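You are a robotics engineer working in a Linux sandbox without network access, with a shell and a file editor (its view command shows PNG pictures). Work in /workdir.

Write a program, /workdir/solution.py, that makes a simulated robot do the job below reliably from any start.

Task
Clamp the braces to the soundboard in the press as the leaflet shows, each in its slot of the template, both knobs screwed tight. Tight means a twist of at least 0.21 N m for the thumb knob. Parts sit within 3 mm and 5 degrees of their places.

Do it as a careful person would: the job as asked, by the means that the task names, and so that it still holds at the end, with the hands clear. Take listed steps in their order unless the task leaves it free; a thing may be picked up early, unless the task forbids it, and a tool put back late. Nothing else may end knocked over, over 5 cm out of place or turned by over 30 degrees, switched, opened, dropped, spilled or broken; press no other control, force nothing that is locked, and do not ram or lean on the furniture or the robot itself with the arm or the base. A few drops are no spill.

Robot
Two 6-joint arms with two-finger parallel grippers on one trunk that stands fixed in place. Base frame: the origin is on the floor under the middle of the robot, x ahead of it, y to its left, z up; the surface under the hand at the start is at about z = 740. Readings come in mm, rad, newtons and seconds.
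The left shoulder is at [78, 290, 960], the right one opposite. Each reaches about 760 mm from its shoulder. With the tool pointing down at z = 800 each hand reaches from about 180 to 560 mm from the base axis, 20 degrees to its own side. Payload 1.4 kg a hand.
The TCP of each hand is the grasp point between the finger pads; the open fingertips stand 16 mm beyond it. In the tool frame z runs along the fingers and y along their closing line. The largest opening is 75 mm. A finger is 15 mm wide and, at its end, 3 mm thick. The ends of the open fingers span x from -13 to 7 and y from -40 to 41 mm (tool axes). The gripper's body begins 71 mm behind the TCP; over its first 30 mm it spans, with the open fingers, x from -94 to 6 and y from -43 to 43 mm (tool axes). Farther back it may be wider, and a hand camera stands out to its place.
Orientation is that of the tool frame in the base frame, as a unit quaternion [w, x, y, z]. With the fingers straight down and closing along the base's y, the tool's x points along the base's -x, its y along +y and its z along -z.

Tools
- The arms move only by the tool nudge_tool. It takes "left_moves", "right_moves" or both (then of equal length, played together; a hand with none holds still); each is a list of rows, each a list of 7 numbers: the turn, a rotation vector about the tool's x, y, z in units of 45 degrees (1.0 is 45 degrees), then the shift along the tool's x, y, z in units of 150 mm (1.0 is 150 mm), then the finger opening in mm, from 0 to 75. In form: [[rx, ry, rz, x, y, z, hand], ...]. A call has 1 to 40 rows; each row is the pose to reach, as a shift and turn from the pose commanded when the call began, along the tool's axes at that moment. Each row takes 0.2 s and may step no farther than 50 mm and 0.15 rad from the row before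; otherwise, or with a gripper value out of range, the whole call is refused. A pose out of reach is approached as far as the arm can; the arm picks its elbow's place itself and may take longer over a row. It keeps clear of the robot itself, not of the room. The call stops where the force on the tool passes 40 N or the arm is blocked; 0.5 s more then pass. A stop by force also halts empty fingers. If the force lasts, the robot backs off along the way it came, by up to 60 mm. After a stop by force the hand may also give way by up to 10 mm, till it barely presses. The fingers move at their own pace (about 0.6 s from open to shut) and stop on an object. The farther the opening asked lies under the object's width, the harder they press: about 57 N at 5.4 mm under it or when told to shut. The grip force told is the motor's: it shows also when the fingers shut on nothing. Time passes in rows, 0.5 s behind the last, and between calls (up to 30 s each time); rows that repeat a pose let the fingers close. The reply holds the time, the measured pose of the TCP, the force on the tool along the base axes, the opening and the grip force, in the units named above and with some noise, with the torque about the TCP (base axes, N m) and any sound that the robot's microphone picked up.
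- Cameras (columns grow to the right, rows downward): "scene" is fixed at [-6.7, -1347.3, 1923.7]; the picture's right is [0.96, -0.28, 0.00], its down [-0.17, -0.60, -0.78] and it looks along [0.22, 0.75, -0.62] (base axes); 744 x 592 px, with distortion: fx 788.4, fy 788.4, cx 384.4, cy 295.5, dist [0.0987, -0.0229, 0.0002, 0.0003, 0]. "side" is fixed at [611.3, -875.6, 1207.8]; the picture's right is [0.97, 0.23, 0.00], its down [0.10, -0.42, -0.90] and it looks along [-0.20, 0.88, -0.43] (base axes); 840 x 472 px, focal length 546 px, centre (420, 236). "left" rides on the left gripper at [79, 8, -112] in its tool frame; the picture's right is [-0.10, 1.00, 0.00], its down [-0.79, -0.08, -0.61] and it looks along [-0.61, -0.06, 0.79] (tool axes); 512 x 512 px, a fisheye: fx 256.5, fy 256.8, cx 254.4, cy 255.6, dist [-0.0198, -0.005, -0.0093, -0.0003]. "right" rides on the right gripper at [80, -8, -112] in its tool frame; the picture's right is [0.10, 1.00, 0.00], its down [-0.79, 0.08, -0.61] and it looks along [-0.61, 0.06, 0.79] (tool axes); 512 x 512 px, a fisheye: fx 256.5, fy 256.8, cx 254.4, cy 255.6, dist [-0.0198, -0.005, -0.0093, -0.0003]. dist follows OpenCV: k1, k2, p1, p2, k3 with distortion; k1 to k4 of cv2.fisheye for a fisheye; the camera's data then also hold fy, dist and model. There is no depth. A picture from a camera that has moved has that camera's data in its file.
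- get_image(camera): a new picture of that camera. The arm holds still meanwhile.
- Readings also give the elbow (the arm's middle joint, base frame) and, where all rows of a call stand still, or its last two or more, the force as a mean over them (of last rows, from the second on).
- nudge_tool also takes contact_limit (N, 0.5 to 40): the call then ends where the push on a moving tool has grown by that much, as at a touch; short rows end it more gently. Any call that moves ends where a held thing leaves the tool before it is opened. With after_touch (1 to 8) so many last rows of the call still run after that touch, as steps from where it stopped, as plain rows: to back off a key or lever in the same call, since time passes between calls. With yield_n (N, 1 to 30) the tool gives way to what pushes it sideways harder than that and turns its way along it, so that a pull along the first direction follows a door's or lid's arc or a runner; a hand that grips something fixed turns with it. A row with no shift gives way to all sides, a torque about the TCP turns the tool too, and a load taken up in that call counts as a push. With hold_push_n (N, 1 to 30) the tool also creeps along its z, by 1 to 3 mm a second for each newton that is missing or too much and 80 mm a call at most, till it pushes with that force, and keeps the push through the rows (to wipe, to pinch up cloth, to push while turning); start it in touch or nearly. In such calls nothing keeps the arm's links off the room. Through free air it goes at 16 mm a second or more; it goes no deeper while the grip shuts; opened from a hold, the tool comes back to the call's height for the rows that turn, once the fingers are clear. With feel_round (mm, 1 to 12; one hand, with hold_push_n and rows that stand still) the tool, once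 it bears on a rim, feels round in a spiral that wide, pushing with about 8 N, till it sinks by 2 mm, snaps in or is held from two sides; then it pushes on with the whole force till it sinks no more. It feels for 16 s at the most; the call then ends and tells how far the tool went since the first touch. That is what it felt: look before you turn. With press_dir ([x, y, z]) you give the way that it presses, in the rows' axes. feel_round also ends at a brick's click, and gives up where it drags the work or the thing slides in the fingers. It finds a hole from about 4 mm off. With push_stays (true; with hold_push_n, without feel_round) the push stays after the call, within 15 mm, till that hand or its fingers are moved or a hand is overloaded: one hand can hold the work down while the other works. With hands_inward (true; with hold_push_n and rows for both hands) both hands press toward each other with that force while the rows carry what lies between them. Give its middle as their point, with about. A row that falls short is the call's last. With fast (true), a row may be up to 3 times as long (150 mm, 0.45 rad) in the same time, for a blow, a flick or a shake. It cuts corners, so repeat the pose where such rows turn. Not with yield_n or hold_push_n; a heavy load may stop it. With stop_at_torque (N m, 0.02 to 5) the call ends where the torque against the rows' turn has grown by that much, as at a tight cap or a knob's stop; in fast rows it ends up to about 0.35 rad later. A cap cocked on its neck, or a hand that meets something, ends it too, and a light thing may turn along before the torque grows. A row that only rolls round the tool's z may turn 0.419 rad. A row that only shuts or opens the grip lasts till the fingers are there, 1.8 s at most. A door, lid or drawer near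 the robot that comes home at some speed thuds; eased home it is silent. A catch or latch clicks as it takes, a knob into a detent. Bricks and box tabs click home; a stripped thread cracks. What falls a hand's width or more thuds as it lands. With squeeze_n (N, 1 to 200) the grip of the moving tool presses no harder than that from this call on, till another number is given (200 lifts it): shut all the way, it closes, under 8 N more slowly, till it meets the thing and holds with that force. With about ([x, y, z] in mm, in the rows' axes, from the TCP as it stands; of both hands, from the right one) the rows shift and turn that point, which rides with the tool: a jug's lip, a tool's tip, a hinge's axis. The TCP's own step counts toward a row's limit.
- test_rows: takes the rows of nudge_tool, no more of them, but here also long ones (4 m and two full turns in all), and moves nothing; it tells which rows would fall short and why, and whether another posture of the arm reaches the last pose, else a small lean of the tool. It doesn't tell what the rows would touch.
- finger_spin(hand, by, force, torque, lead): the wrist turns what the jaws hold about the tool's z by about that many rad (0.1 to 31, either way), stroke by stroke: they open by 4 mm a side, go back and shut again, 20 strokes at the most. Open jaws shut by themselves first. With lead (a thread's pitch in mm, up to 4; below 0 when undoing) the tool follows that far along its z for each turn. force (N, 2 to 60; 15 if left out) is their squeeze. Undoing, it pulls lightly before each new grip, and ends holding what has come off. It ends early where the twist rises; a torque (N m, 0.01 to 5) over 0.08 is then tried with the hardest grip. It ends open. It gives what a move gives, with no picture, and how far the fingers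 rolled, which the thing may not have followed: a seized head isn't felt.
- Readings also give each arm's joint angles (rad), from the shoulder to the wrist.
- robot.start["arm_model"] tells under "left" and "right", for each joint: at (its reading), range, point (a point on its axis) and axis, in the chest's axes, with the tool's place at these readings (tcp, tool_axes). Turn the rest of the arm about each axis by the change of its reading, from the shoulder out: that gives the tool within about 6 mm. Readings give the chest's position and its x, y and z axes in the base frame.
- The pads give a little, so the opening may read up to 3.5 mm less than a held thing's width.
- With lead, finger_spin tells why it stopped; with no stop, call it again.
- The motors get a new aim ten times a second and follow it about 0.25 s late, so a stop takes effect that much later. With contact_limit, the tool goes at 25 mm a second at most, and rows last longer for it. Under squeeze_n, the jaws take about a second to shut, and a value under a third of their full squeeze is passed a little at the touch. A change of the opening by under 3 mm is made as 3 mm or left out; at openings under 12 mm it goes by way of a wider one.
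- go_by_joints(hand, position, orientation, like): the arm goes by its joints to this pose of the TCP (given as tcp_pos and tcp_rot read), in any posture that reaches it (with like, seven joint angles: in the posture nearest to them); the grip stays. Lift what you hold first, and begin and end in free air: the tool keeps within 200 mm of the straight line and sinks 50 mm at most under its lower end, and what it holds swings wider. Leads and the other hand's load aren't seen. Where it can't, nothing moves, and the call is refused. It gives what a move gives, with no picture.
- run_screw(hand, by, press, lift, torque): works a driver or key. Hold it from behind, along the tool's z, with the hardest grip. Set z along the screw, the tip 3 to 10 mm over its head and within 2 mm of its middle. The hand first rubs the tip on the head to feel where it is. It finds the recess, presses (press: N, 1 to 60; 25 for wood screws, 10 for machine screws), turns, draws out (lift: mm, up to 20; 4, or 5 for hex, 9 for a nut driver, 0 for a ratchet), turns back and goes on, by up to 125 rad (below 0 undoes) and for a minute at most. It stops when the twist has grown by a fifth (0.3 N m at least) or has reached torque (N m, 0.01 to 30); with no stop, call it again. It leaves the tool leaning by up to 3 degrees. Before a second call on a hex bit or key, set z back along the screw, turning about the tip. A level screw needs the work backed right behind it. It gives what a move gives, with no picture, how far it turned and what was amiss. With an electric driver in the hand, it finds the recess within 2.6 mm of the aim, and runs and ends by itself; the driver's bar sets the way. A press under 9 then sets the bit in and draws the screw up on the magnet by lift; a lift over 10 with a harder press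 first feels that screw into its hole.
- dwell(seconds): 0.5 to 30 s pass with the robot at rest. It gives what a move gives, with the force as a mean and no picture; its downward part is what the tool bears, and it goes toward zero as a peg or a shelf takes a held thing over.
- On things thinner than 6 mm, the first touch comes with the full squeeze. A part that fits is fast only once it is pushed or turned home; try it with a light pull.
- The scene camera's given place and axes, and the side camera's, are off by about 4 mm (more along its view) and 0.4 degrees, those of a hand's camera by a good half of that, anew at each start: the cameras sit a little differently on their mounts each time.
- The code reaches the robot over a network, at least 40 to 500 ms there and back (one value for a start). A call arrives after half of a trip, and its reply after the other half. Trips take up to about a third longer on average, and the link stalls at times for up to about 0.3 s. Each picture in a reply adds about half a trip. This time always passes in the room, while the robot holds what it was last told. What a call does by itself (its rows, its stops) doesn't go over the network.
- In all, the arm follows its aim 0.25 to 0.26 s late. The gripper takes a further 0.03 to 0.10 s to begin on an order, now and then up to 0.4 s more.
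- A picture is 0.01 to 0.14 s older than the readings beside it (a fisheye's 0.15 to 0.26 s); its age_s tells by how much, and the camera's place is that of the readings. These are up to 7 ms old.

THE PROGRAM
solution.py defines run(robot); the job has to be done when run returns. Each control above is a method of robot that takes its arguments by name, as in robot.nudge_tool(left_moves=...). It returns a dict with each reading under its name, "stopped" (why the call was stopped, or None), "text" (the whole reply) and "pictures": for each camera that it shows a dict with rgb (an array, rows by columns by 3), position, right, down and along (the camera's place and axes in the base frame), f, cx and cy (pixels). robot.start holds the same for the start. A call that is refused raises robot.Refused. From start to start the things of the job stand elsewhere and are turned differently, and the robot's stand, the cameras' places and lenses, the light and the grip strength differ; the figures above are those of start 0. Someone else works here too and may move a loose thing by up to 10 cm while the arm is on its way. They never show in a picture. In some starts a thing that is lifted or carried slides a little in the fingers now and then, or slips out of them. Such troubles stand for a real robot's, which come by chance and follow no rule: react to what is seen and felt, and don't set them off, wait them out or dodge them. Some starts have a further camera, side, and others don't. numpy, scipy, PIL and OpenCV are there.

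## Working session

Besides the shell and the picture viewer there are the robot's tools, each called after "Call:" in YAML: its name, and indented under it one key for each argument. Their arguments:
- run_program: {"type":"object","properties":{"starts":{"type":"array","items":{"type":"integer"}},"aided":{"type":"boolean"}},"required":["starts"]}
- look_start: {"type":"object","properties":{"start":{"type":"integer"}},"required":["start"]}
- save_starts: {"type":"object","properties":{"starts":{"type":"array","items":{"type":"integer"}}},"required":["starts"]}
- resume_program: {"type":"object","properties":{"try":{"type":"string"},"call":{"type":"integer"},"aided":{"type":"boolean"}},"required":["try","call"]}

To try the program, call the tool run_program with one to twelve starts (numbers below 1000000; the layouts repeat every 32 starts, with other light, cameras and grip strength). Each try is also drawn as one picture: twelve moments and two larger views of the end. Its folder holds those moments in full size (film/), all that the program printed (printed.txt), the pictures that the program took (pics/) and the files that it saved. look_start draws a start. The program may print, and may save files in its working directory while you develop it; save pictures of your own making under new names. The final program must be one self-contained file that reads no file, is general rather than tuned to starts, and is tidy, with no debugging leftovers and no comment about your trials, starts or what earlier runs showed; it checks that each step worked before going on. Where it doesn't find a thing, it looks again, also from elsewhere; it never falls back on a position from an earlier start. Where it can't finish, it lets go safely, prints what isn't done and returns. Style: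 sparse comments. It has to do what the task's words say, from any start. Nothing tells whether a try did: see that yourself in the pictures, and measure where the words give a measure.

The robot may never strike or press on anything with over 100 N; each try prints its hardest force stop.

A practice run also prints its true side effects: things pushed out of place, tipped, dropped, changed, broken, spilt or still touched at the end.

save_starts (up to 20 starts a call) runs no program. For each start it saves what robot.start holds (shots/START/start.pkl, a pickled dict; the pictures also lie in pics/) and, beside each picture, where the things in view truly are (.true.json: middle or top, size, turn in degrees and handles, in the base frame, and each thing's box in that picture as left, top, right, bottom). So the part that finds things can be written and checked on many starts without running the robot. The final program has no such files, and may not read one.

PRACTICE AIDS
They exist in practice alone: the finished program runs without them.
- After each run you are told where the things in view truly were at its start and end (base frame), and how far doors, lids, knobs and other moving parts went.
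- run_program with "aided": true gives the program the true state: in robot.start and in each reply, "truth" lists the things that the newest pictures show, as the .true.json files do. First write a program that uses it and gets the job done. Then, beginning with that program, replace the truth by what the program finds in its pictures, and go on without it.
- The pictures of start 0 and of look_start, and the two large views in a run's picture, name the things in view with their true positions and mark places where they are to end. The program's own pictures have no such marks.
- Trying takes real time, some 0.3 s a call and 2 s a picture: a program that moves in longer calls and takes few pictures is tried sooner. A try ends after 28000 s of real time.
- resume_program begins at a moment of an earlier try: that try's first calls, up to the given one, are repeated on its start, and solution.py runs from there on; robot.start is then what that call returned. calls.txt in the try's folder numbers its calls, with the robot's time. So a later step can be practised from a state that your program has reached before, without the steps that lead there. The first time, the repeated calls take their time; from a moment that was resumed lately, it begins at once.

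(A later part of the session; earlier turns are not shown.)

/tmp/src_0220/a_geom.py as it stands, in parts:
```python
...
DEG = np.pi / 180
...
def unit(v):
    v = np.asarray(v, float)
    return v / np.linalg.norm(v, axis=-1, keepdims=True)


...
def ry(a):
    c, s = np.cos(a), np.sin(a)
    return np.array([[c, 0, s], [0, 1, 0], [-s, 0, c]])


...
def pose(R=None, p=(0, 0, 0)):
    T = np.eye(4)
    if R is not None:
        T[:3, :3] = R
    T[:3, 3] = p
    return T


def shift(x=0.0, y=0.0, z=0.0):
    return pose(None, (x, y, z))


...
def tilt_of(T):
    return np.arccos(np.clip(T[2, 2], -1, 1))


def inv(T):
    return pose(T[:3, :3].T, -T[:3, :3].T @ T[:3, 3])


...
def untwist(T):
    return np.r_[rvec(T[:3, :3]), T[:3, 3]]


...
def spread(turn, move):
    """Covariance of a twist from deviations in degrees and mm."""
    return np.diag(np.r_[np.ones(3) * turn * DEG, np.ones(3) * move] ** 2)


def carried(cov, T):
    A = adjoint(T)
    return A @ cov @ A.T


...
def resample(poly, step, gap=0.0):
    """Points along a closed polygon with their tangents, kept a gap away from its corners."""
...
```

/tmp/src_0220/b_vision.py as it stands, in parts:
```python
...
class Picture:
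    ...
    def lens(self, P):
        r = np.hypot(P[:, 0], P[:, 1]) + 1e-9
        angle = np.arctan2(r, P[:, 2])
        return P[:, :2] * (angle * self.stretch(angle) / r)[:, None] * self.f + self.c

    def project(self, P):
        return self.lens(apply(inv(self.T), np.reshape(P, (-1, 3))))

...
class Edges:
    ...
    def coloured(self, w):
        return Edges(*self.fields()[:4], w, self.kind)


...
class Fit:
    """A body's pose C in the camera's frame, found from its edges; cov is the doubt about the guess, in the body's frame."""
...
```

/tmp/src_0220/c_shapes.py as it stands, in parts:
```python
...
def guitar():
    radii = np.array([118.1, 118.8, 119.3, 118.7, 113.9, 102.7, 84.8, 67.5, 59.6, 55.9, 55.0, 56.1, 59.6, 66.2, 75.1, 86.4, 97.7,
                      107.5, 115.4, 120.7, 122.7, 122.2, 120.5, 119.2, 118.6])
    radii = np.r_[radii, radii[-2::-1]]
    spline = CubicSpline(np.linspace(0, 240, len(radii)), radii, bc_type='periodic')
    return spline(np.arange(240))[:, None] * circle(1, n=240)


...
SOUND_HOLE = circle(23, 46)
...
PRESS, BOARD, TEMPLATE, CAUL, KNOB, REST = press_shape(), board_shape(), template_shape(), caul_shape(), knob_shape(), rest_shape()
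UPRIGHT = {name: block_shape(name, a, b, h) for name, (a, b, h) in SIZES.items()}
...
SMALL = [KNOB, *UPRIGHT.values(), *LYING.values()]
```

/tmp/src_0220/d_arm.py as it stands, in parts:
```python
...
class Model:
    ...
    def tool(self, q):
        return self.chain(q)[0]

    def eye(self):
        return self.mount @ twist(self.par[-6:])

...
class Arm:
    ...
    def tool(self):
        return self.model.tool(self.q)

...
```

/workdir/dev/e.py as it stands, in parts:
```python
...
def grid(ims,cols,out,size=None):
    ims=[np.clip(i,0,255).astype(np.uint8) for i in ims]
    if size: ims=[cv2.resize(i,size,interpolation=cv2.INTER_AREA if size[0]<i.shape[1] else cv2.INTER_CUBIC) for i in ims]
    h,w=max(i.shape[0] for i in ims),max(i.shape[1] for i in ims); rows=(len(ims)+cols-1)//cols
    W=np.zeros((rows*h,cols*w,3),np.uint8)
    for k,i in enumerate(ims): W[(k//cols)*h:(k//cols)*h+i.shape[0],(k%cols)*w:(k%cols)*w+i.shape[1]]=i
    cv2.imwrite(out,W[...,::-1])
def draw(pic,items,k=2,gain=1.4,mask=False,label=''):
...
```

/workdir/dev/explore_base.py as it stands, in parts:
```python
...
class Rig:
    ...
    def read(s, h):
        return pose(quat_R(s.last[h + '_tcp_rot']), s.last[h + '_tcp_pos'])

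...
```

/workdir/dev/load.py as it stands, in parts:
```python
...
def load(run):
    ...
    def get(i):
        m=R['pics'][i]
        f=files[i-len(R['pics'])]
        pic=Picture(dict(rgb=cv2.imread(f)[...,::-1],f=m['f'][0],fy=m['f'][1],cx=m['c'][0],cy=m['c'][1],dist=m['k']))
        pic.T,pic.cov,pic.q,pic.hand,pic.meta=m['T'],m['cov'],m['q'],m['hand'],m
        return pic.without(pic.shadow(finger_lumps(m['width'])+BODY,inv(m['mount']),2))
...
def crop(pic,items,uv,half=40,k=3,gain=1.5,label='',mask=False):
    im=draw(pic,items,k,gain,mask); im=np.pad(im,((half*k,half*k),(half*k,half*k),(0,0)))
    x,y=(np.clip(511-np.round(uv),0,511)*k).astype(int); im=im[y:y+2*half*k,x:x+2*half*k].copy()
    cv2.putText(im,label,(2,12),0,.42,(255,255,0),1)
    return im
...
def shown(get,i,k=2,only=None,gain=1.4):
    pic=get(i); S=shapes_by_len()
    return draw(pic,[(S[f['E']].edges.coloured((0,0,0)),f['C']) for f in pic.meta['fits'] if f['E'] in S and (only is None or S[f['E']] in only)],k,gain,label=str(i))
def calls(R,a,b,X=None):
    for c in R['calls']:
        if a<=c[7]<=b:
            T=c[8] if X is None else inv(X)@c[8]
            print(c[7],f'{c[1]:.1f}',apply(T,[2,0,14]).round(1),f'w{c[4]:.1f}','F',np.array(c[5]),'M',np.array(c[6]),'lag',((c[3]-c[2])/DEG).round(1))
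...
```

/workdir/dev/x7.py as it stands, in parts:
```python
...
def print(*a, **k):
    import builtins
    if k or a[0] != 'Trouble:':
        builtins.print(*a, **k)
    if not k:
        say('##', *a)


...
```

View /tmp/v.png

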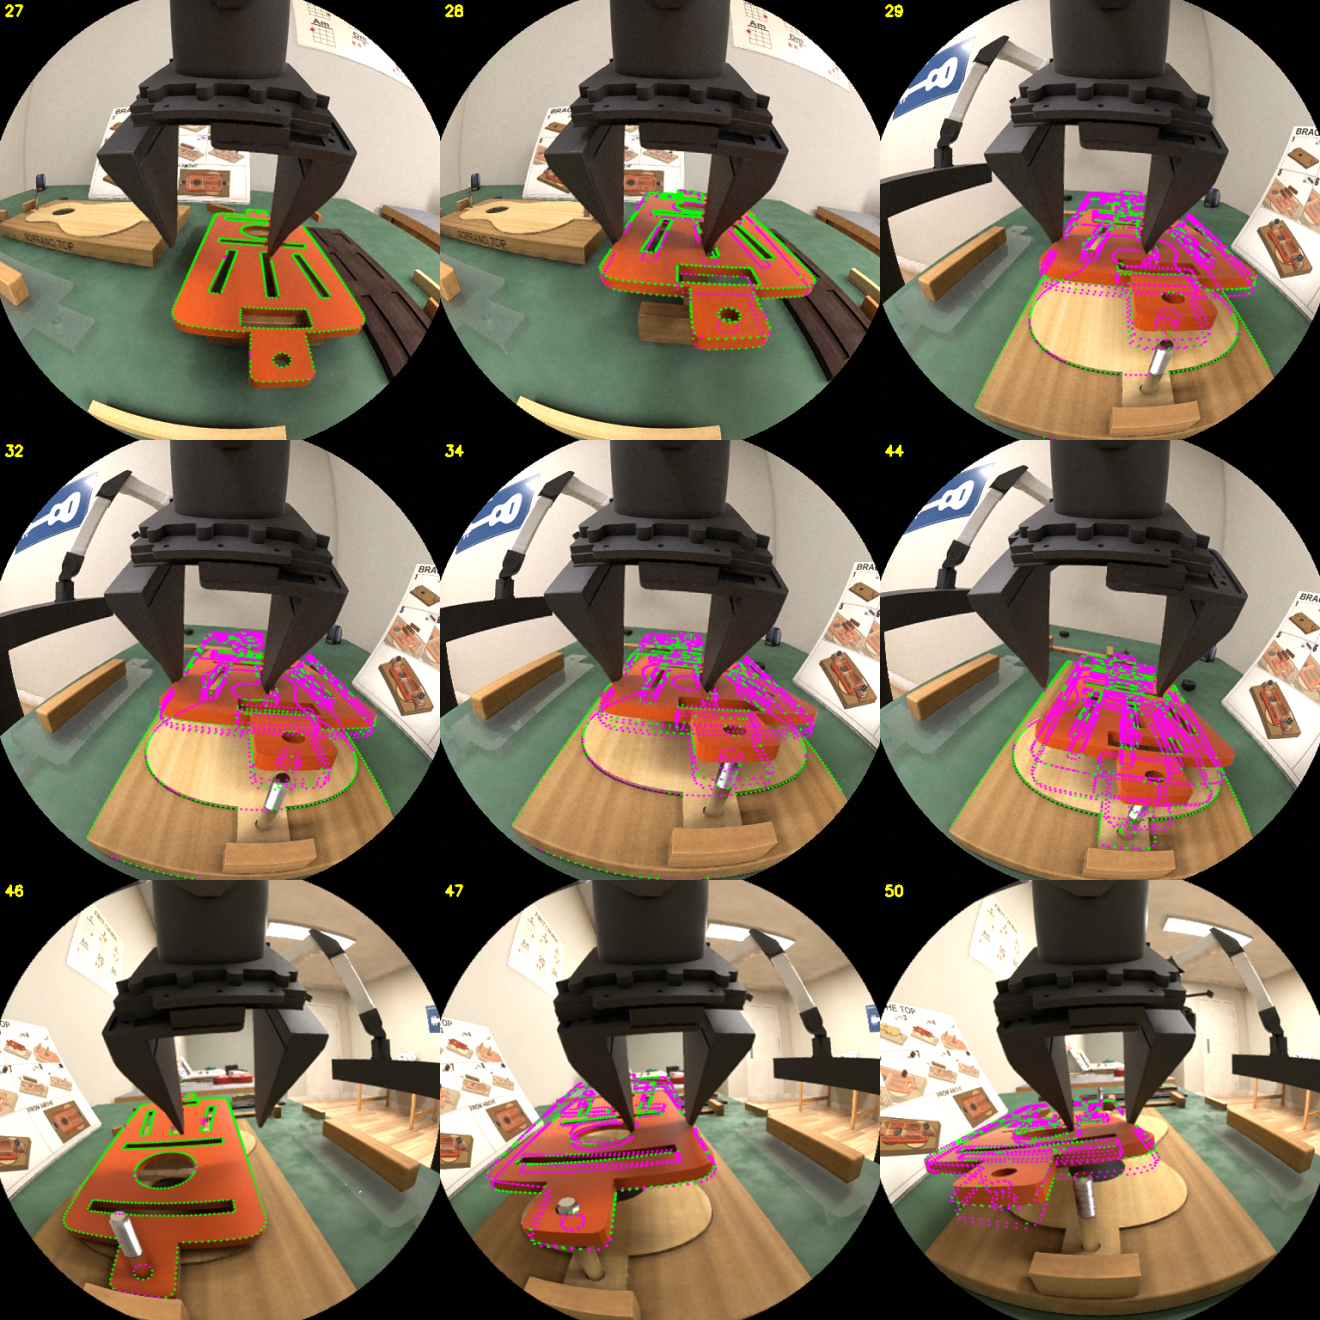

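```bash
cd /workdir && cat > /tmp/s.py <<'E'
exec(open('/workdir/dev/load.py').read())
N={'soundboard':'spruce soundboard','template':'orange template','caul':'clear caul','knob':'thumb knob'}
for d in sorted(glob.glob('runs/03[13]_start*')):
    R=pickle.load(open(d+'/rec.pkl','rb')); S=R['sends']; out=[]; last=None
    for i,p in enumerate(R['pics']):
        s=[x for x in S if x['call']<p['call'] and x['hand']==p['hand']]
        held=s[-1]['held'] if s else None
        if not held or p['width']>70: last=None; continue
        tcp=(p['T']@inv(p['eye']))[:3,3]
        c=[t for t in p['truth'] or [] if t['name']==N.get(held,held)]
        if not c: continue
        t=min(c,key=lambda t:np.linalg.norm(np.array(t['centre'])-tcp))
        if last is None or last[0]!=held: out.append(f"| {held[:4]} p{i}:")
        last=(held,); out.append(str(t['tilt']))
    txt=' '.join(out).split('|')
    print(d[5:],'|'.join(x for x in txt if any(int(v)>=5 for v in x.split()[2:]))[:330])
E
python3 /tmp/s.py
```

```text
031_start10  fan  p53: 0 0 2 2 2 1 4 6 6 4 3 4 
031_start11 
031_start12  cros p50: 24 | knob p137: 1 5 6 5 5 2 2 2 0
031_start13  soun p74: 0 0 2 2 2 2 1 1 0 1 1 1 1 1 0 0 0 0 1 2 1 1 2 7 7 4 4 1 2 1 1 1 1 1 0 1 0 1 1 1 2 2 2 1 1 0 1 1 1 1 1 1 3 2 2 1 | cros p174: 16 | fan  p183: 0 0 1 1 2 1 2 2 3 3 3 15 | fan  p198: 0 10 9 9 12 11 9 9 9 9 9 11 10 11 11 11 11 11 10 10 13 13 13 11 9 10 12 12 12 9 10 13 12 12 12 9 10 13 13 13 | fan  p241: 1 10 10 10 11 12 |
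031_start16  fan  p61: 0 1 3 3 1 1 1 7 | fan  p80: 23 | knob p165: 0 4 5 5 5 0
031_start19 
031_start2  fan  p54: 0 1 1 1 2 2 2 5 
031_start20 
031_start25  cros p60: 23 | caul p142: 5 2 2 4 5 5 1 1 2 1 1 1 0 1 0 0 0 0 0 0 0 1 
031_start4  fan  p83: 0 10 10 10 10 12 10 10 11 11 11 9 9 10 11 9 9 11 10 11 12 10 10 11 11 9 9 12 12 9 9 11 11 11 | fan  p120: 0 9 9 9 11 11 11 3 | fan  p131: 0 1 2 2 1 1 1 3 3 5 5 4 4 
031_start5  fan  p75: 0 1 1 1 1 1 2 3 3 1 1 1 4 5 5 3 4 | fan  p95: 90 | fan  p97: 90 | fan  p99: 90 
031_start8  fan  p55: 1 1 2 2 2 2 2 19 17 17 17 19 17 17 18 19 16 16 18 19 16 17 19 19 19 19 16 17 19 19 17 17 19
033_start33 
033_start36 
033_start37  soun p20: 0 1 1 1 1 0 5 2 
033_start40  temp p28: 0 7 7 8 8 8 9 9 9 10 10 10 10 9 10 10 | temp p50: 10 | temp p53: 9
033_start41 
033_start45 
033_start49  temp p31: 0 4 3 3 5 5 2 1 
033_start50  soun p30: 9 | soun p34: 8 | soun p38: 9
033_start52 
033_start56 
033_start57  soun p20: 0 0 2 1 1 1 1 1 2 2 2 2 4 2 5 1 | temp p38: 0 0 2 1 2 1 2 1 1 1 2 1 2 1 2 5 6 1 0 0 0 0 0 0 0 0 0 0
033_start59  cros p60: 5 5 4 5 4 4 4 4 4 4 4 4 4 4 | tail p121: 15 15 16 16 15 14 14 14 15 15 15 14 14 14 13 13 14 13 13 13 13 13 13 12 13 
```

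```bash
cd /workdir && cat > dev/heldset.py <<'E'
exec(open('/workdir/dev/load.py').read())
N={'soundboard':'spruce soundboard','template':'orange template','caul':'clear caul','knob':'thumb knob'}
SH={s.name:s for s in (BOARD,TEMPLATE,CAUL,KNOB,*UPRIGHT.values())}
def holds(run):
    """sequences of pictures of one held thing: (shape, nominal X in tool, [(index, truth)])"""
    R,get=load(run); S=R['sends']; seqs=[]; last=None
    for i,p in enumerate(R['pics']):
        s=[x for x in S if x['call']<p['call'] and x['hand']==p['hand']]
        held=s[-1]['held'] if s else None
        if not held or p['width']>70 or not p['fits']: last=None; continue
        tcp=(p['T']@inv(p['eye']))[:3,3]
        c=[t for t in p['truth'] or [] if t['name']==N.get(held,held)]
        t=min(c,key=lambda t:np.linalg.norm(np.array(t['centre'])-tcp)) if c else None
        if last!=held: seqs.append((SH[held],p['eye']@p['fits'][0]['guess'],[]))
        last=held; seqs[-1][2].append((i,t))
    return R,get,seqs
E
cat > /tmp/s.py <<'E'
exec(open('/workdir/dev/heldset.py').read())
ims=[]
for run,ids in (('031_start13',(198,199,241,242)),('031_start4',(83,84,120,121)),('031_start8',(55,62)),('033_start59',(121,122))):
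    R,get,seqs=holds(run)
    for shape,X,pics in seqs:
        for i,t in pics:
            if i in ids:
                pic=get(i); eye=pic.meta['eye']; tool=pic.T@inv(eye); down=-tool[2,:3]*[1,0,1]
                E=shape.edges.coloured((0,0,0)); doubt=carried(spread(np.array([.3,1.5,.5]),.9),inv(X)@shift(z=12))
                t0=time.time()
                F={(a,d):Fit(pic,E,inv(eye)@shift(*down*d)@shift(2,0,12)@pose(ry(a*DEG))@shift(-2,0,-12)@X,doubt) for a in range(-20,21,4) for d in (0,2,4,6)}
                k=sorted(F,key=lambda k:-F[k].share)[:3]; f=F[k[0]]; m=untwist(shift(-2,0,-12)@eye@f.C@inv(X)@shift(2,0,12))
                print(run,i,t['tilt'],f'{F[0,0].share:.2f}',[(a,round(F[a].share,2)) for a in k],'turn',(m[:3]/DEG).round(1),'move',m[3:].round(1),'down',down.round(2),'est tilt',round(tilt_of(pic.T@f.C)/DEG,1),f'{time.time()-t0:.2f}s')
                ims.append(crop(pic,[(E,f.C)],pic.lens(f.C[None,:3,3])[0],55,3,1.4,f'{run[4:]} {i}'))
grid(ims,4,'/tmp/v.png')
E
python3 /tmp/s.py
```

```text
031_start13 198 0 0.73 [((8, 0), 1.0), ((8, 2), 1.0), ((12, 0), 1.0)] turn [ 0.1  8.6 -0.3] move [0.  0.1 0.4] down [ 0.72 -0.    0.69] est tilt 8.1 0.09s
031_start13 199 10 0.78 [((12, 0), 1.0), ((16, 0), 0.95), ((20, 0), 0.92)] turn [ 0.  11.8 -0.2] move [-0.1  0.1  0.3] down [ 0.82 -0.    0.57] est tilt 1.9 0.09s
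031_start13 241 1 0.56 [((8, 2), 1.0), ((12, 0), 1.0), ((12, 2), 1.0)] turn [ 0.1  9.  -0.3] move [0.4 0.2 0.3] down [ 0.73 -0.    0.69] est tilt 7.8 0.08s
031_start13 242 10 0.53 [((20, 2), 0.9), ((20, 0), 0.88), ((12, 0), 0.81)] turn [ 0.1 19.9 -0.4] move [0.2 0.1 0.7] down [ 0.82 -0.    0.57] est tilt 10.0 0.09s
031_start4 83 0 0.65 [((12, 0), 0.98), ((12, 2), 0.98), ((16, 0), 0.9)] turn [ 0.  12.  -0.2] move [-0.2 -0.2  0.2] down [ 0.71 -0.    0.7 ] est tilt 11.6 0.09s
031_start4 84 10 0.70 [((16, 0), 0.95), ((16, 2), 0.88), ((20, 4), 0.85)] turn [-0.  16.1  0.1] move [-0.2  0.1 -0.3] down [ 0.83 -0.    0.56] est tilt 5.6 0.08s
031_start4 120 0 0.70 [((12, 0), 0.95), ((12, 2), 0.95), ((16, 0), 0.9)] turn [ 0.  11.9 -0.1] move [-0.2 -0.2  0.1] down [ 0.71 -0.    0.7 ] est tilt 11.4 0.08s
031_start4 121 9 0.72 [((12, 0), 1.0), ((16, 0), 1.0), ((20, 0), 0.92)] turn [ 0.  11.9 -0. ] move [-0.5 -0.2 -0. ] down [ 0.82 -0.    0.57] est tilt 2.0 0.09s
031_start8 55 1 0.98 [((4, 0), 1.0), ((0, 0), 0.98), ((8, 0), 0.88)] turn [-0.   3.9  0.1] move [-0.2 -0.1 -0.9] down [ 0.58 -0.    0.82] est tilt 3.6 0.09s
031_start8 62 19 0.83 [((4, 0), 0.88), ((0, 0), 0.83), ((8, 0), 0.78)] turn [-0.   3.9  0. ] move [-0.4 -0.2 -0.7] down [0.81 0.   0.59] est tilt 15.2 0.09s
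033_start59 121 15 0.29 [((-12, 4), 0.58), ((-16, 4), 0.5), ((-12, 6), 0.5)] turn [ -0.  -13.1   0.1] move [2.5 0.4 3.7] down [ 0.42 -0.    0.91] est tilt 13.2 0.10s
033_start59 122 15 0.29 [((-12, 4), 0.61), ((-16, 4), 0.6), ((-16, 6), 0.54)] turn [ -0.  -13.1   0.1] move [ 2.5 -0.1  3.7] down [0.42 0.   0.91] est tilt 13.3 0.09s
```

View /tmp/v.png

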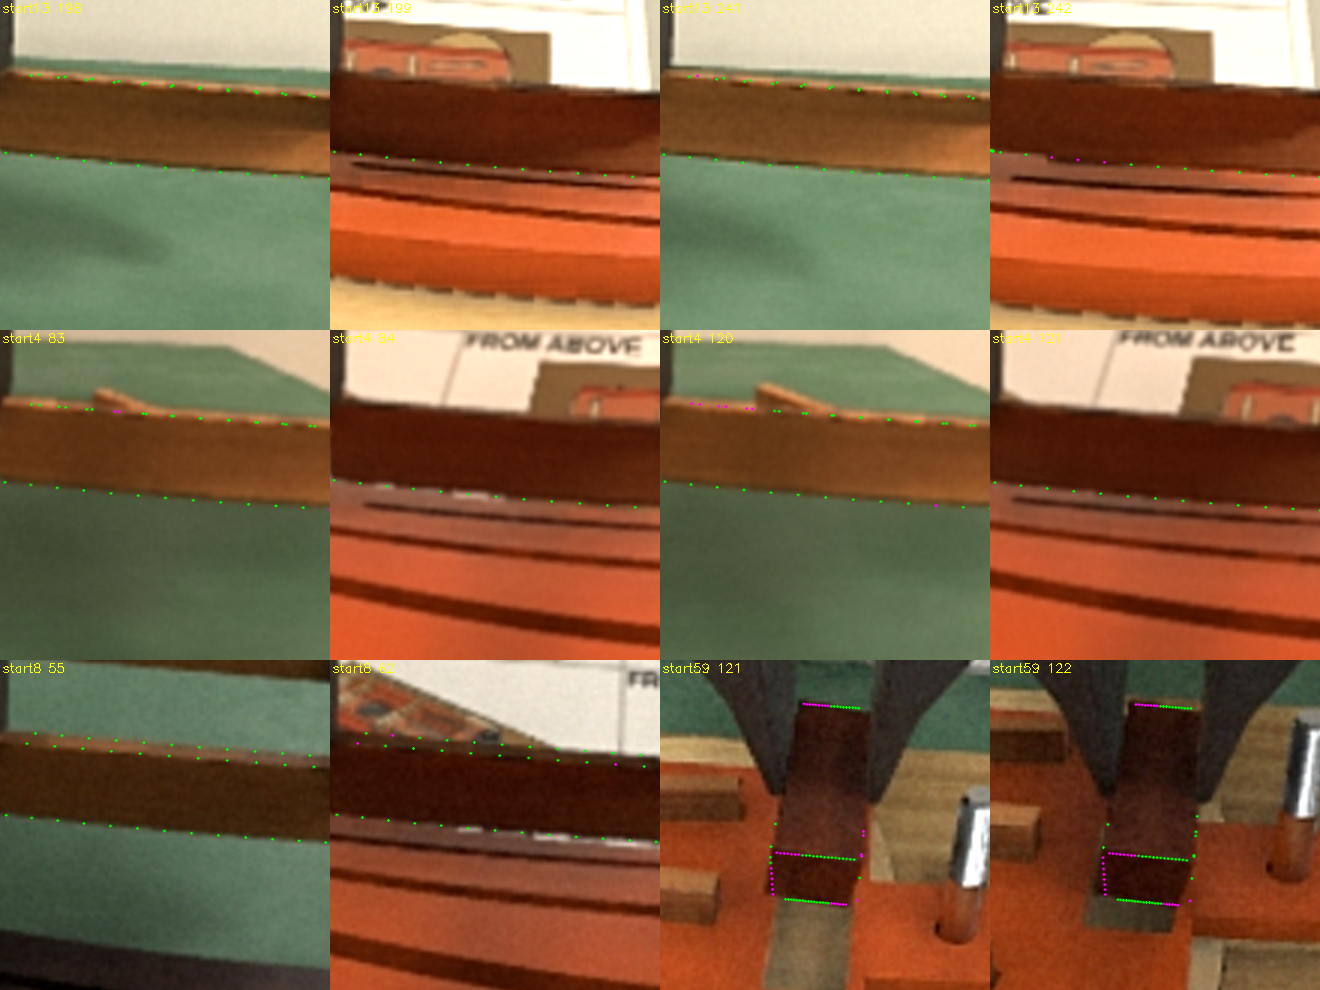

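```bash
cd /workdir && cat > /tmp/s.py <<'E'
exec(open('/workdir/dev/heldset.py').read())
import collections
st=collections.defaultdict(list)
for d in sorted(glob.glob('runs/03[13]_start*')):
    R,get,seqs=holds(d[5:])
    for shape,X,pics in seqs:
        if shape in SMALL and '031' in d: continue
        for k,(i,t) in enumerate(pics):
            F=[f for f in R['pics'][i]['fits'] if f['E']==R['pics'][i]['fits'][0]['E']]
            st[shape.name,k==0].append(max(f['share'] for f in F))
for k in sorted(st): print(k,len(st[k]),np.percentile(st[k],[0,2,5,10,25,50]).round(2))
for run,ids in (('033_start40',(28,29,32,47,50,53)),('033_start49',(31,32,33)),('033_start50',(30,34))):
    R,get,seqs=holds(run)
    for shape,X,pics in seqs:
        for i,t in pics:
            if i in ids:
                pic=get(i); eye=pic.meta['eye']; tool=pic.T@inv(eye); down=-tool[2,:3]*[1,0,1]
                E=shape.edges.coloured((0,0,0)); doubt=carried(spread(1.5,1.5),inv(X)@shift(z=12))
                t0=time.time()
                F={(a,d):Fit(pic,E,inv(eye)@shift(*down*d)@shift(2,0,12)@pose(ry(a*DEG))@shift(-2,0,-12)@X,doubt) for a in range(-20,21,5) for d in (0,4)}
                k=sorted(F,key=lambda k:-F[k].share)[:4]; f=F[k[0]]; m=untwist(shift(-2,0,-12)@eye@f.C@inv(X)@shift(2,0,12))
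                print(run,i,t['tilt'],f'{F[0,0].share:.2f}',[(*a,round(F[a].share,2)) for a in k],'turn',(m[:3]/DEG).round(1),'move',m[3:].round(1),'est tilt',round(tilt_of(pic.T@f.C)/DEG,1),f'{time.time()-t0:.2f}s')
E
python3 /tmp/s.py
```

```text
('caul', False) 212 [0.3  0.5  0.51 0.52 0.55 0.7 ]
('caul', True) 14 [0.56 0.57 0.6  0.64 0.74 0.78]
('cross brace', False) 57 [0.45 0.49 0.52 0.59 0.64 0.74]
('cross brace', True) 26 [0.62 0.66 0.7  0.74 0.81 0.9 ]
('fan brace', False) 80 [0.13 0.24 0.34 0.46 0.67 0.84]
('fan brace', True) 16 [0.37 0.43 0.53 0.62 0.69 0.79]
('soundboard', False) 337 [0.42 0.79 0.82 0.83 0.86 0.91]
('soundboard', True) 53 [0.69 0.78 0.81 0.82 0.86 0.96]
('tail block', False) 34 [0.29 0.29 0.3  0.32 0.35 0.42]
('tail block', True) 4 [0.38 0.4  0.44 0.51 0.72 0.89]
('template', False) 168 [0.27 0.29 0.31 0.37 0.85 0.9 ]
('template', True) 24 [0.32 0.33 0.35 0.53 0.87 0.95]
033_start40 28 0 0.96 [(0, 0, 0.96), (0, 4, 0.96), (-5, 4, 0.36), (-5, 0, 0.3)] turn [-0.3  0.1 -0.1] move [ 0.7  0.4 -0.5] est tilt 0.6 0.21s
033_start40 29 7 0.26 [(5, 0, 0.93), (10, 0, 0.87), (5, 4, 0.7), (10, 4, 0.34)] turn [-0.5  7.4  0.2] move [ 0.9  0.4 -0. ] est tilt 6.8 0.23s
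033_start40 32 8 0.32 [(5, 0, 0.92), (10, 0, 0.87), (10, 4, 0.37), (5, 4, 0.37)] turn [-0.5  7.6  0.2] move [ 0.9  0.4 -0. ] est tilt 8.1 0.21s
033_start40 47 2 0.26 [(5, 0, 0.97), (5, 4, 0.97), (10, 4, 0.88), (10, 0, 0.44)] turn [ 0.1  7.3 -2.6] move [0.1 0.7 1.9] est tilt 2.3 0.21s
033_start40 50 10 0.30 [(5, 4, 0.92), (15, 4, 0.48), (10, 4, 0.44), (10, 0, 0.4)] turn [-0.5  6.8 -3.8] move [-0.8  0.6  3.6] est tilt 10.0 0.19s
033_start40 53 9 0.32 [(10, 4, 0.54), (10, 0, 0.48), (5, 0, 0.34), (0, 4, 0.33)] turn [ 0.9  9.2 -1.2] move [ 3.1 -0.3  0.1] est tilt 9.4 0.18s
033_start49 31 0 0.96 [(0, 0, 0.96), (0, 4, 0.55), (-5, 4, 0.31), (5, 4, 0.29)] turn [0.  0.1 0.3] move [ 0.2  0.7 -0.8] est tilt 0.6 0.21s
033_start49 32 4 0.28 [(5, 4, 0.92), (5, 0, 0.92), (10, 0, 0.31), (0, 4, 0.31)] turn [-0.1  4.1  0.4] move [ 0.4  0.6 -0.5] est tilt 3.6 0.21s
033_start49 33 3 0.27 [(5, 4, 0.91), (5, 0, 0.91), (10, 0, 0.33), (0, 4, 0.3)] turn [-0.1  4.   0.4] move [ 0.4  0.6 -0.5] est tilt 3.0 0.22s
033_start50 30 9 0.94 [(-5, 4, 0.95), (0, 4, 0.94), (-5, 0, 0.94), (0, 0, 0.94)] turn [-0.4 -0.9  0.6] move [ 0.6 -0.2  0.9] est tilt 8.3 0.13s
033_start50 34 8 0.96 [(5, 0, 0.96), (5, 4, 0.96), (-5, 0, 0.96), (0, 0, 0.96)] turn [-0.  -0.2  0.6] move [ 0.6 -0.6  0.3] est tilt 7.7 0.13s
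```

```bash
cd /workdir && cat > dev/checkset.py <<'E'
exec(open('/workdir/dev/load.py').read())
def checks(pattern='runs/033_start*'):
    for d in sorted(glob.glob(pattern)):
        R,get=load(d[5:])
        for i,p in enumerate(R['pics']):
            if 'tag' in p:
                c=[t for t in p['truth'] or [] if t['name']==p['name']]
                T=[t for t in p['truth'] if t['name']=='orange template'][0]
                off=np.array(T['centre'][:2])-p['template'][:2,3]
                t=min(c,key=lambda t:np.linalg.norm(np.array(t['centre'][:2])-off-p['X'][:2,3]))
                yield d[5:],i,p,get,t
E
cat > /tmp/s.py <<'E'
exec(open('/workdir/dev/checkset.py').read())
ims=[];L=[]
for k,(run,i,p,get,t) in enumerate(checks()):
    if k%2: 
        L.append(f"{run[9:]}:{i} {p['tag']} {p['name'][0]} {t['centre'][2]:.0f}/{t['tilt']}")
        if p['tag']=='top' or len(ims)<4:
            pic=get(i); ims.append(crop(pic,[],pic.project(p['X'][:3,3]+[0,0,8])[0],70,2,1.3,L[-1]))
print(' | '.join(L)); grid(ims[:20],5,'/tmp/v.png')
E
python3 /tmp/s.py; grep -h "sound \[" runs/033*/log.txt | awk '{print $(NF)}' | tr -d ']' | tr '\n' ' '
```

```text
33:54 in c 774/0 | 33:59 top c 777/59 | 36:50 in c 774/0 | 36:57 top c 781/0 | 36:67 in c 774/0 | 36:72 top f 781/0 | 36:83 in f 774/0 | 36:94 in f 774/0 | 36:99 top f 781/0 | 36:129 top f 774/0 | 37:43 top c 777/58 | 41:62 in c 774/0 | 41:69 top c 781/0 | 41:79 in c 774/0 | 41:84 top f 778/6 | 49:47 top c 781/0 | 49:56 in c 774/0 | 49:67 in c 774/0 | 49:73 top f 781/0 | 49:82 in f 774/0 | 49:87 top f 781/0 | 49:110 in f 774/0 | 49:121 in f 774/0 | 49:131 in t 774/0 | 52:42 top c 774/0 | 56:45 top c 777/61 | 59:44 top c 781/0 | 59:53 in c 774/0 | 59:58 top c 778/5 | 59:75 in c 774/0 | 59:85 in f 774/0 | 59:90 top f 781/0 |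 59:101 in f 774/0 | 59:111 in f 774/0 | 59:119 top t 778/12 | 59:156 in t 774/0
0.97 -0.41 -0.29 0.31 -0.54 -1.4 -0.15 0.28 -0.82 0.33 0.46   -0.86 -0.09 -0.31 -0.42 0.34 7.01 -0.28 -1.25 0.25 0. 6.62 1.14 0.33 0.03 
```

View /tmp/v.png

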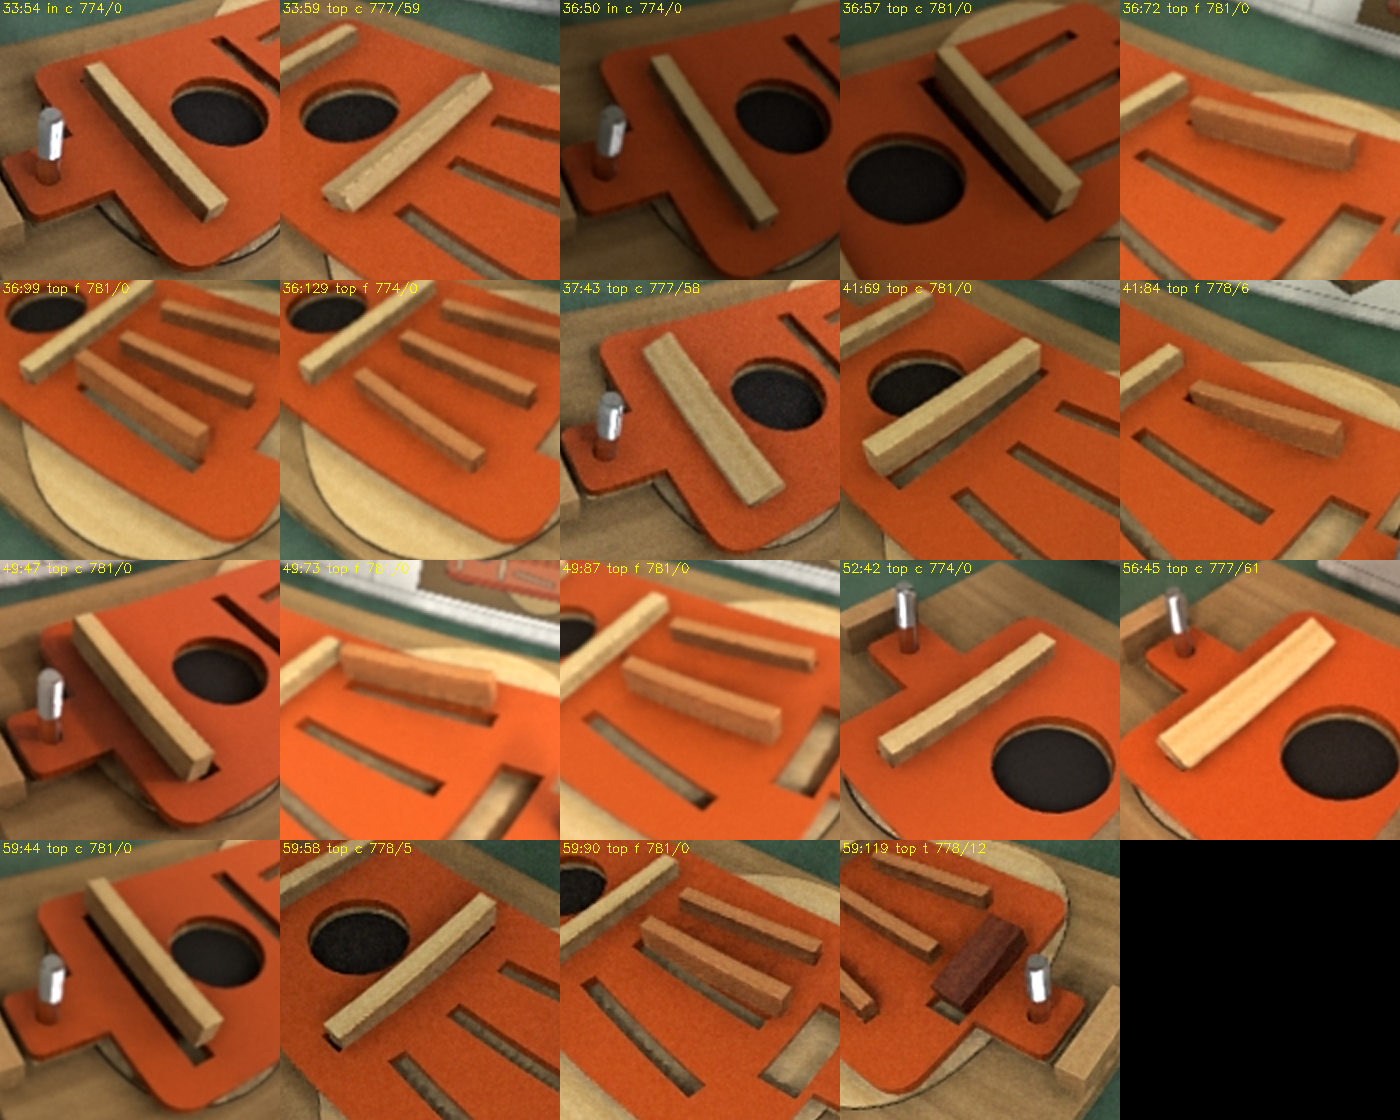

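```bash
cd /workdir && cat > /tmp/v.py <<'E'
exec(open('/workdir/dev/load.py').read())
R,get=load('033_start45')
ims=[shown(get,i,1) for i in (33,34,35)]
for i in (33,34,35): print(i,[(f['E'],round(f['share'],2),f['good']) for f in R['pics'][i]['fits']],[(t['centre'],t['yaw'],t['tilt']) for t in R['pics'][i]['truth'] if t['name']=='spruce soundboard'])
f=R['pics'][33]['fits'][-1]; print((R['pics'][33]['T']@f['C'])[:3,3])
calls(R,97,103)
R,get=load('033_start50')
ims+=[shown(get,i,1) for i in (16,17,18)]
for i in (16,17,18): print(i,[(f['E'],round(f['share'],2)) for f in R['pics'][i]['fits']],[(t['centre'],t['yaw'],t['tilt']) for t in R['pics'][i]['truth'] if t['name']=='spruce soundboard'])
calls(R,51,58)
grid(ims,3,'/tmp/v.png',(440,440))
E
python3 /tmp/v.py | cut -c1-200
```

```text
33 [(620, 0.91, 168), (620, 0.91, 169), (620, 0.91, 170), (620, 0.47, 93), (791, 0.85, 112)] [([585.0, -10.0, 782.0], -90.0, 1)]
34 [(791, 0.65, 104), (620, 0.41, 109), (620, 0.18, 47), (620, 0.3, 77), (620, 0.24, 60)] [([585.0, -10.0, 765.0], -90.0, 0)]
35 [(620, 0.94, 336), (620, 0.11, 39), (620, 0.12, 44), (620, 0.1, 37), (620, 0.11, 41), (620, 0.13, 45), (620, 0.13, 48)] [([585.0, -10.0, 765.0], -90.0, 0)]
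[586.51 -11.25 763.96]
98 178.2 [568.4  79.4 773.2] w52.7 F [-0.8 -0.8  0.8] M [-0.06  0.01 -0.05] lag [ 0.2 -1.2  0.1 -0.5  0.9  0.2]
99 179.1 [568.3  79.4 773.7] w52.7 F [ 1.9 -1.5  0.8] M [ 0.   -0.02 -0.05] lag [-0.2  0.1 -0.1 -1.4 -0.2  0.1]
100 180.6 [568.3  79.5 773.8] w60.5 F [-0.3 -0.5 -0.1] M [-0.02 -0.04  0.01] lag [-0.  -0.4 -0.1 -0.7  0.   0.2]
101 183.2 [569.3  78.9 800.3] w60.5 F [-0.8  0.2 -0.2] M [-0.01  0.    0.01] lag [-0.   2.1  1.7 -4.   0.1  0.2]
102 184.2 [569.4  78.8 800.3] w74.7 F [ 1.6 -0.7  0.1] M [0.01 0.02 0.03] lag [-0.  -0.1 -0.  -0.1  0.1  0.1]
16 [(620, 0.97), (620, 0.97), (620, 0.97), (620, 0.97)] [([612.0, 342.0, 788.0], 176.0, 0)]
17 [(620, 0.94)] [([582.0, 346.0, 765.0], 177.0, 0)]
18 [(620, 0.08), (620, 0.99), (620, 0.16), (620, 0.07), (620, 0.99), (620, 0.13), (620, 0.16)] [([606.0, 395.0, 764.0], 124.0, 3)]
51 83.6 [628.7 307.2 789.1] w39.4 F [ 0.9  0.  -0.1] M [ 0.    0.01 -0.01] lag [-0.2  2.3  1.  -3.8 -0.1 -0.2]
52 86.2 [667.8 386.2 785.7] w62.4 F [-1.9 -1.5 -1. ] M [ 0.04 -0.02  0.05] lag [ 13.6 -20.6  36.2 -24.4  30.4  34.7]
54 88.1 [669.3 381.8 777.5] w62.4 F [-1.4 -1.7  0.8] M [0.   0.01 0.03] lag [-0.1 -1.3 -1.6  2.8 -0.3  0.3]
55 90.5 [669.9 382.2 763.9] w62.4 F [ 1.7  0.6 -0.5] M [0.   0.03 0.01] lag [ 0.1 -1.5 -0.8  2.2 -0.  -0.2]
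56 91.9 [669.7 380.8 764.4] w62.4 F [-0.3  0.3  0.3] M [ 0.03  0.   -0.01] lag [ 0.1 -0.3 -0.3  0.5  0.4 -0.4]
57 92.8 [669.9 380.4 765.3] w46.2 F [ 3.5  1.3 -0.4] M [-0.04  0.02  0.01] lag [ 0.1 -0.2 -0.2  0.2  0.2  0.2]
58 94.2 [670.  380.3 764.9] w62.4 F [ 0.1 -0.2 -0.6] M [-0.01  0.03  0.  ] lag [ 0.1 -0.2 -0.2  0.2  0.1 -0.2]
```

View /tmp/v.png

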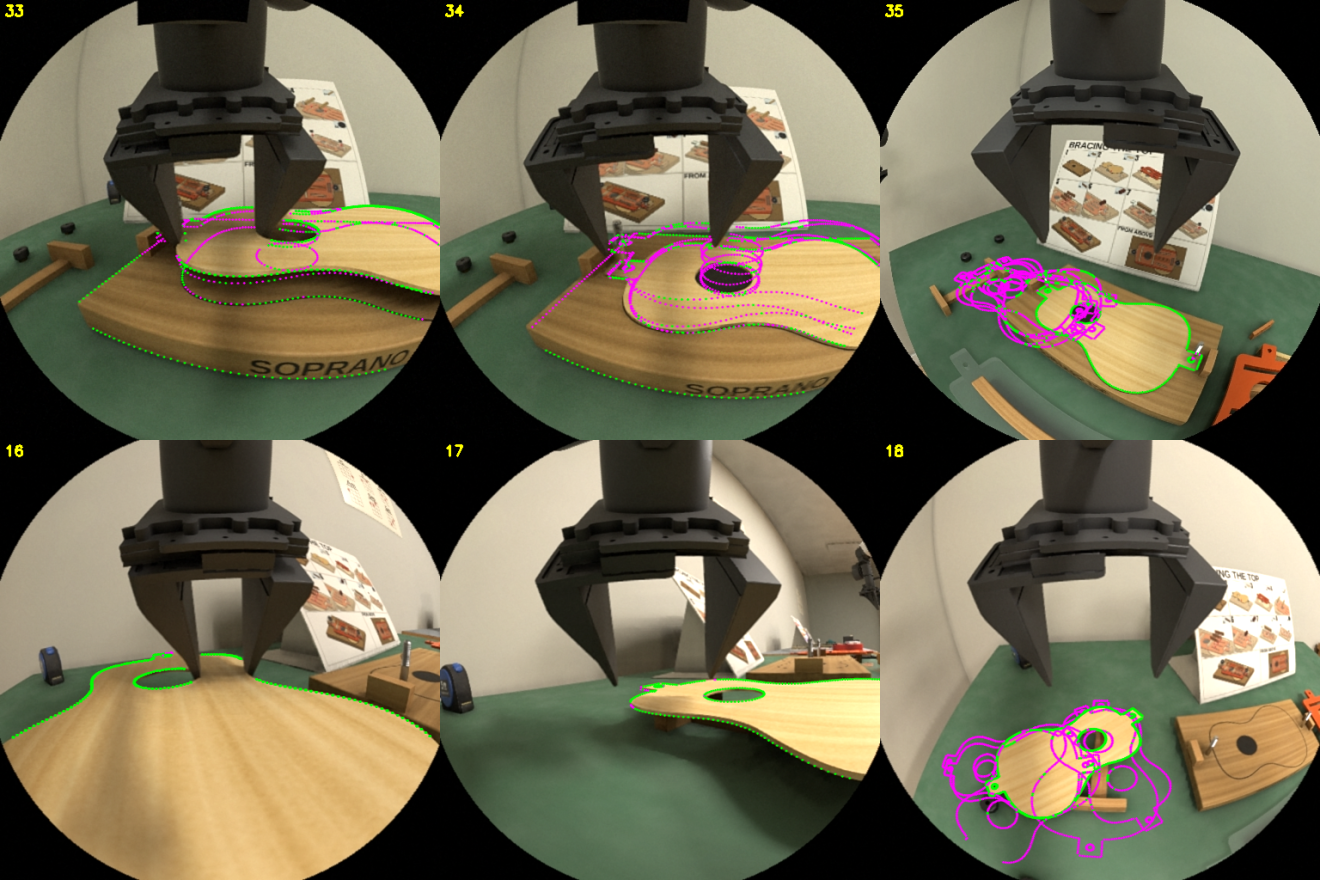

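```bash
cd /workdir && grep -n -E "took|Trouble" runs/031_start13/log.txt | tail -9 | cut -c1-150; cat > /tmp/v.py <<'E'
exec(open('/workdir/dev/load.py').read())
R,get=load('031_start13')
ims=[]
for i in (269,271,290):
    pic=get(i); F=pic.meta['fits']; print(i,[(f['E'],round(f['share'],2),f['good']) for f in F])
    ims.append(draw(pic,[(PRESS.edges,F[-1]['C'])],1,1.4,label=str(i)))
grid(ims,3,'/tmp/v.png')
centre=SOUND_HOLE.mean(0); P,T=resample(guitar(),.5); out=P-centre
for a in (15,20,25,30,35,40,50,95,100,105,110):
    k=np.abs(np.arctan2(out[:,1],out[:,0])-a*DEG).argmin(); print(a,round(np.linalg.norm(out[k])-22.9,1),round(np.arcsin(T[k]@unit(out[k]))/DEG),end=' | ')
E
python3 /tmp/v.py | cut -c1-300; grep -h "took.*soundboard" runs/03*/log.txt | sed 's/.*span//' | awk '{print $1}' | sort | uniq -c
```

```text
311:[1966s c1065 p271] ## Trouble: the press is not where it was
314:[2007s c1088 p274] took @391,-58 lean 0 caul right tilt 50 [20.    0.   19.12] span 22 width 21.7 calls 12
322:[2068s c1121 p282] ## Trouble: the press is not where it was
325:[2108s c1143 p285] took @397,-61 lean 0 caul right tilt 50 [20.    0.   19.12] span 22 width 21.7 calls 11
350:[2282s c1246 p307] ## Trouble: the press is not where it was
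353:[2324s c1269 p310] took @396,-57 lean 0 caul right tilt 50 [20.    0.   19.12] span 22 width 21.8 calls 10
396:[2627s c1413 p349] took @533,376 lean 0 knob left tilt 30 [ 0.    0.   10.23] span 30 width 29.9 calls 12
405:[2701s c1450 p356] took @648,392 lean 0 knob left tilt 40 [ 0.    0.   10.75] span 30 width 29.7 calls 11
407:[2744s c1470 p358] took @351,-26 lean 0 knob right tilt 30 [ 0.    0.   10.23] span 30 width 29.7 calls 11
269 [(1114, 0.2, 64), (1114, 0.68, 190), (791, 0.93, 113)]
271 [(1114, 0.55, 154), (1114, 0.25, 76), (791, 0.04, 5)]
290 [(1114, 0.75, 244), (791, 0.9, 132)]
15 51.0 8 | 20 52.0 9 | 25 53.1 10 | 30 54.3 10 | 35 55.2 7 | 40 55.5 2 | 50 53.8 -16 | 95 30.9 -14 | 100 30.3 -2 | 105 30.6 10 | 110 31.9 18 | 
      1 30.3
     24 30.6
     10 52.0
      2 53.8
      3 54.3
     14 55.5
```

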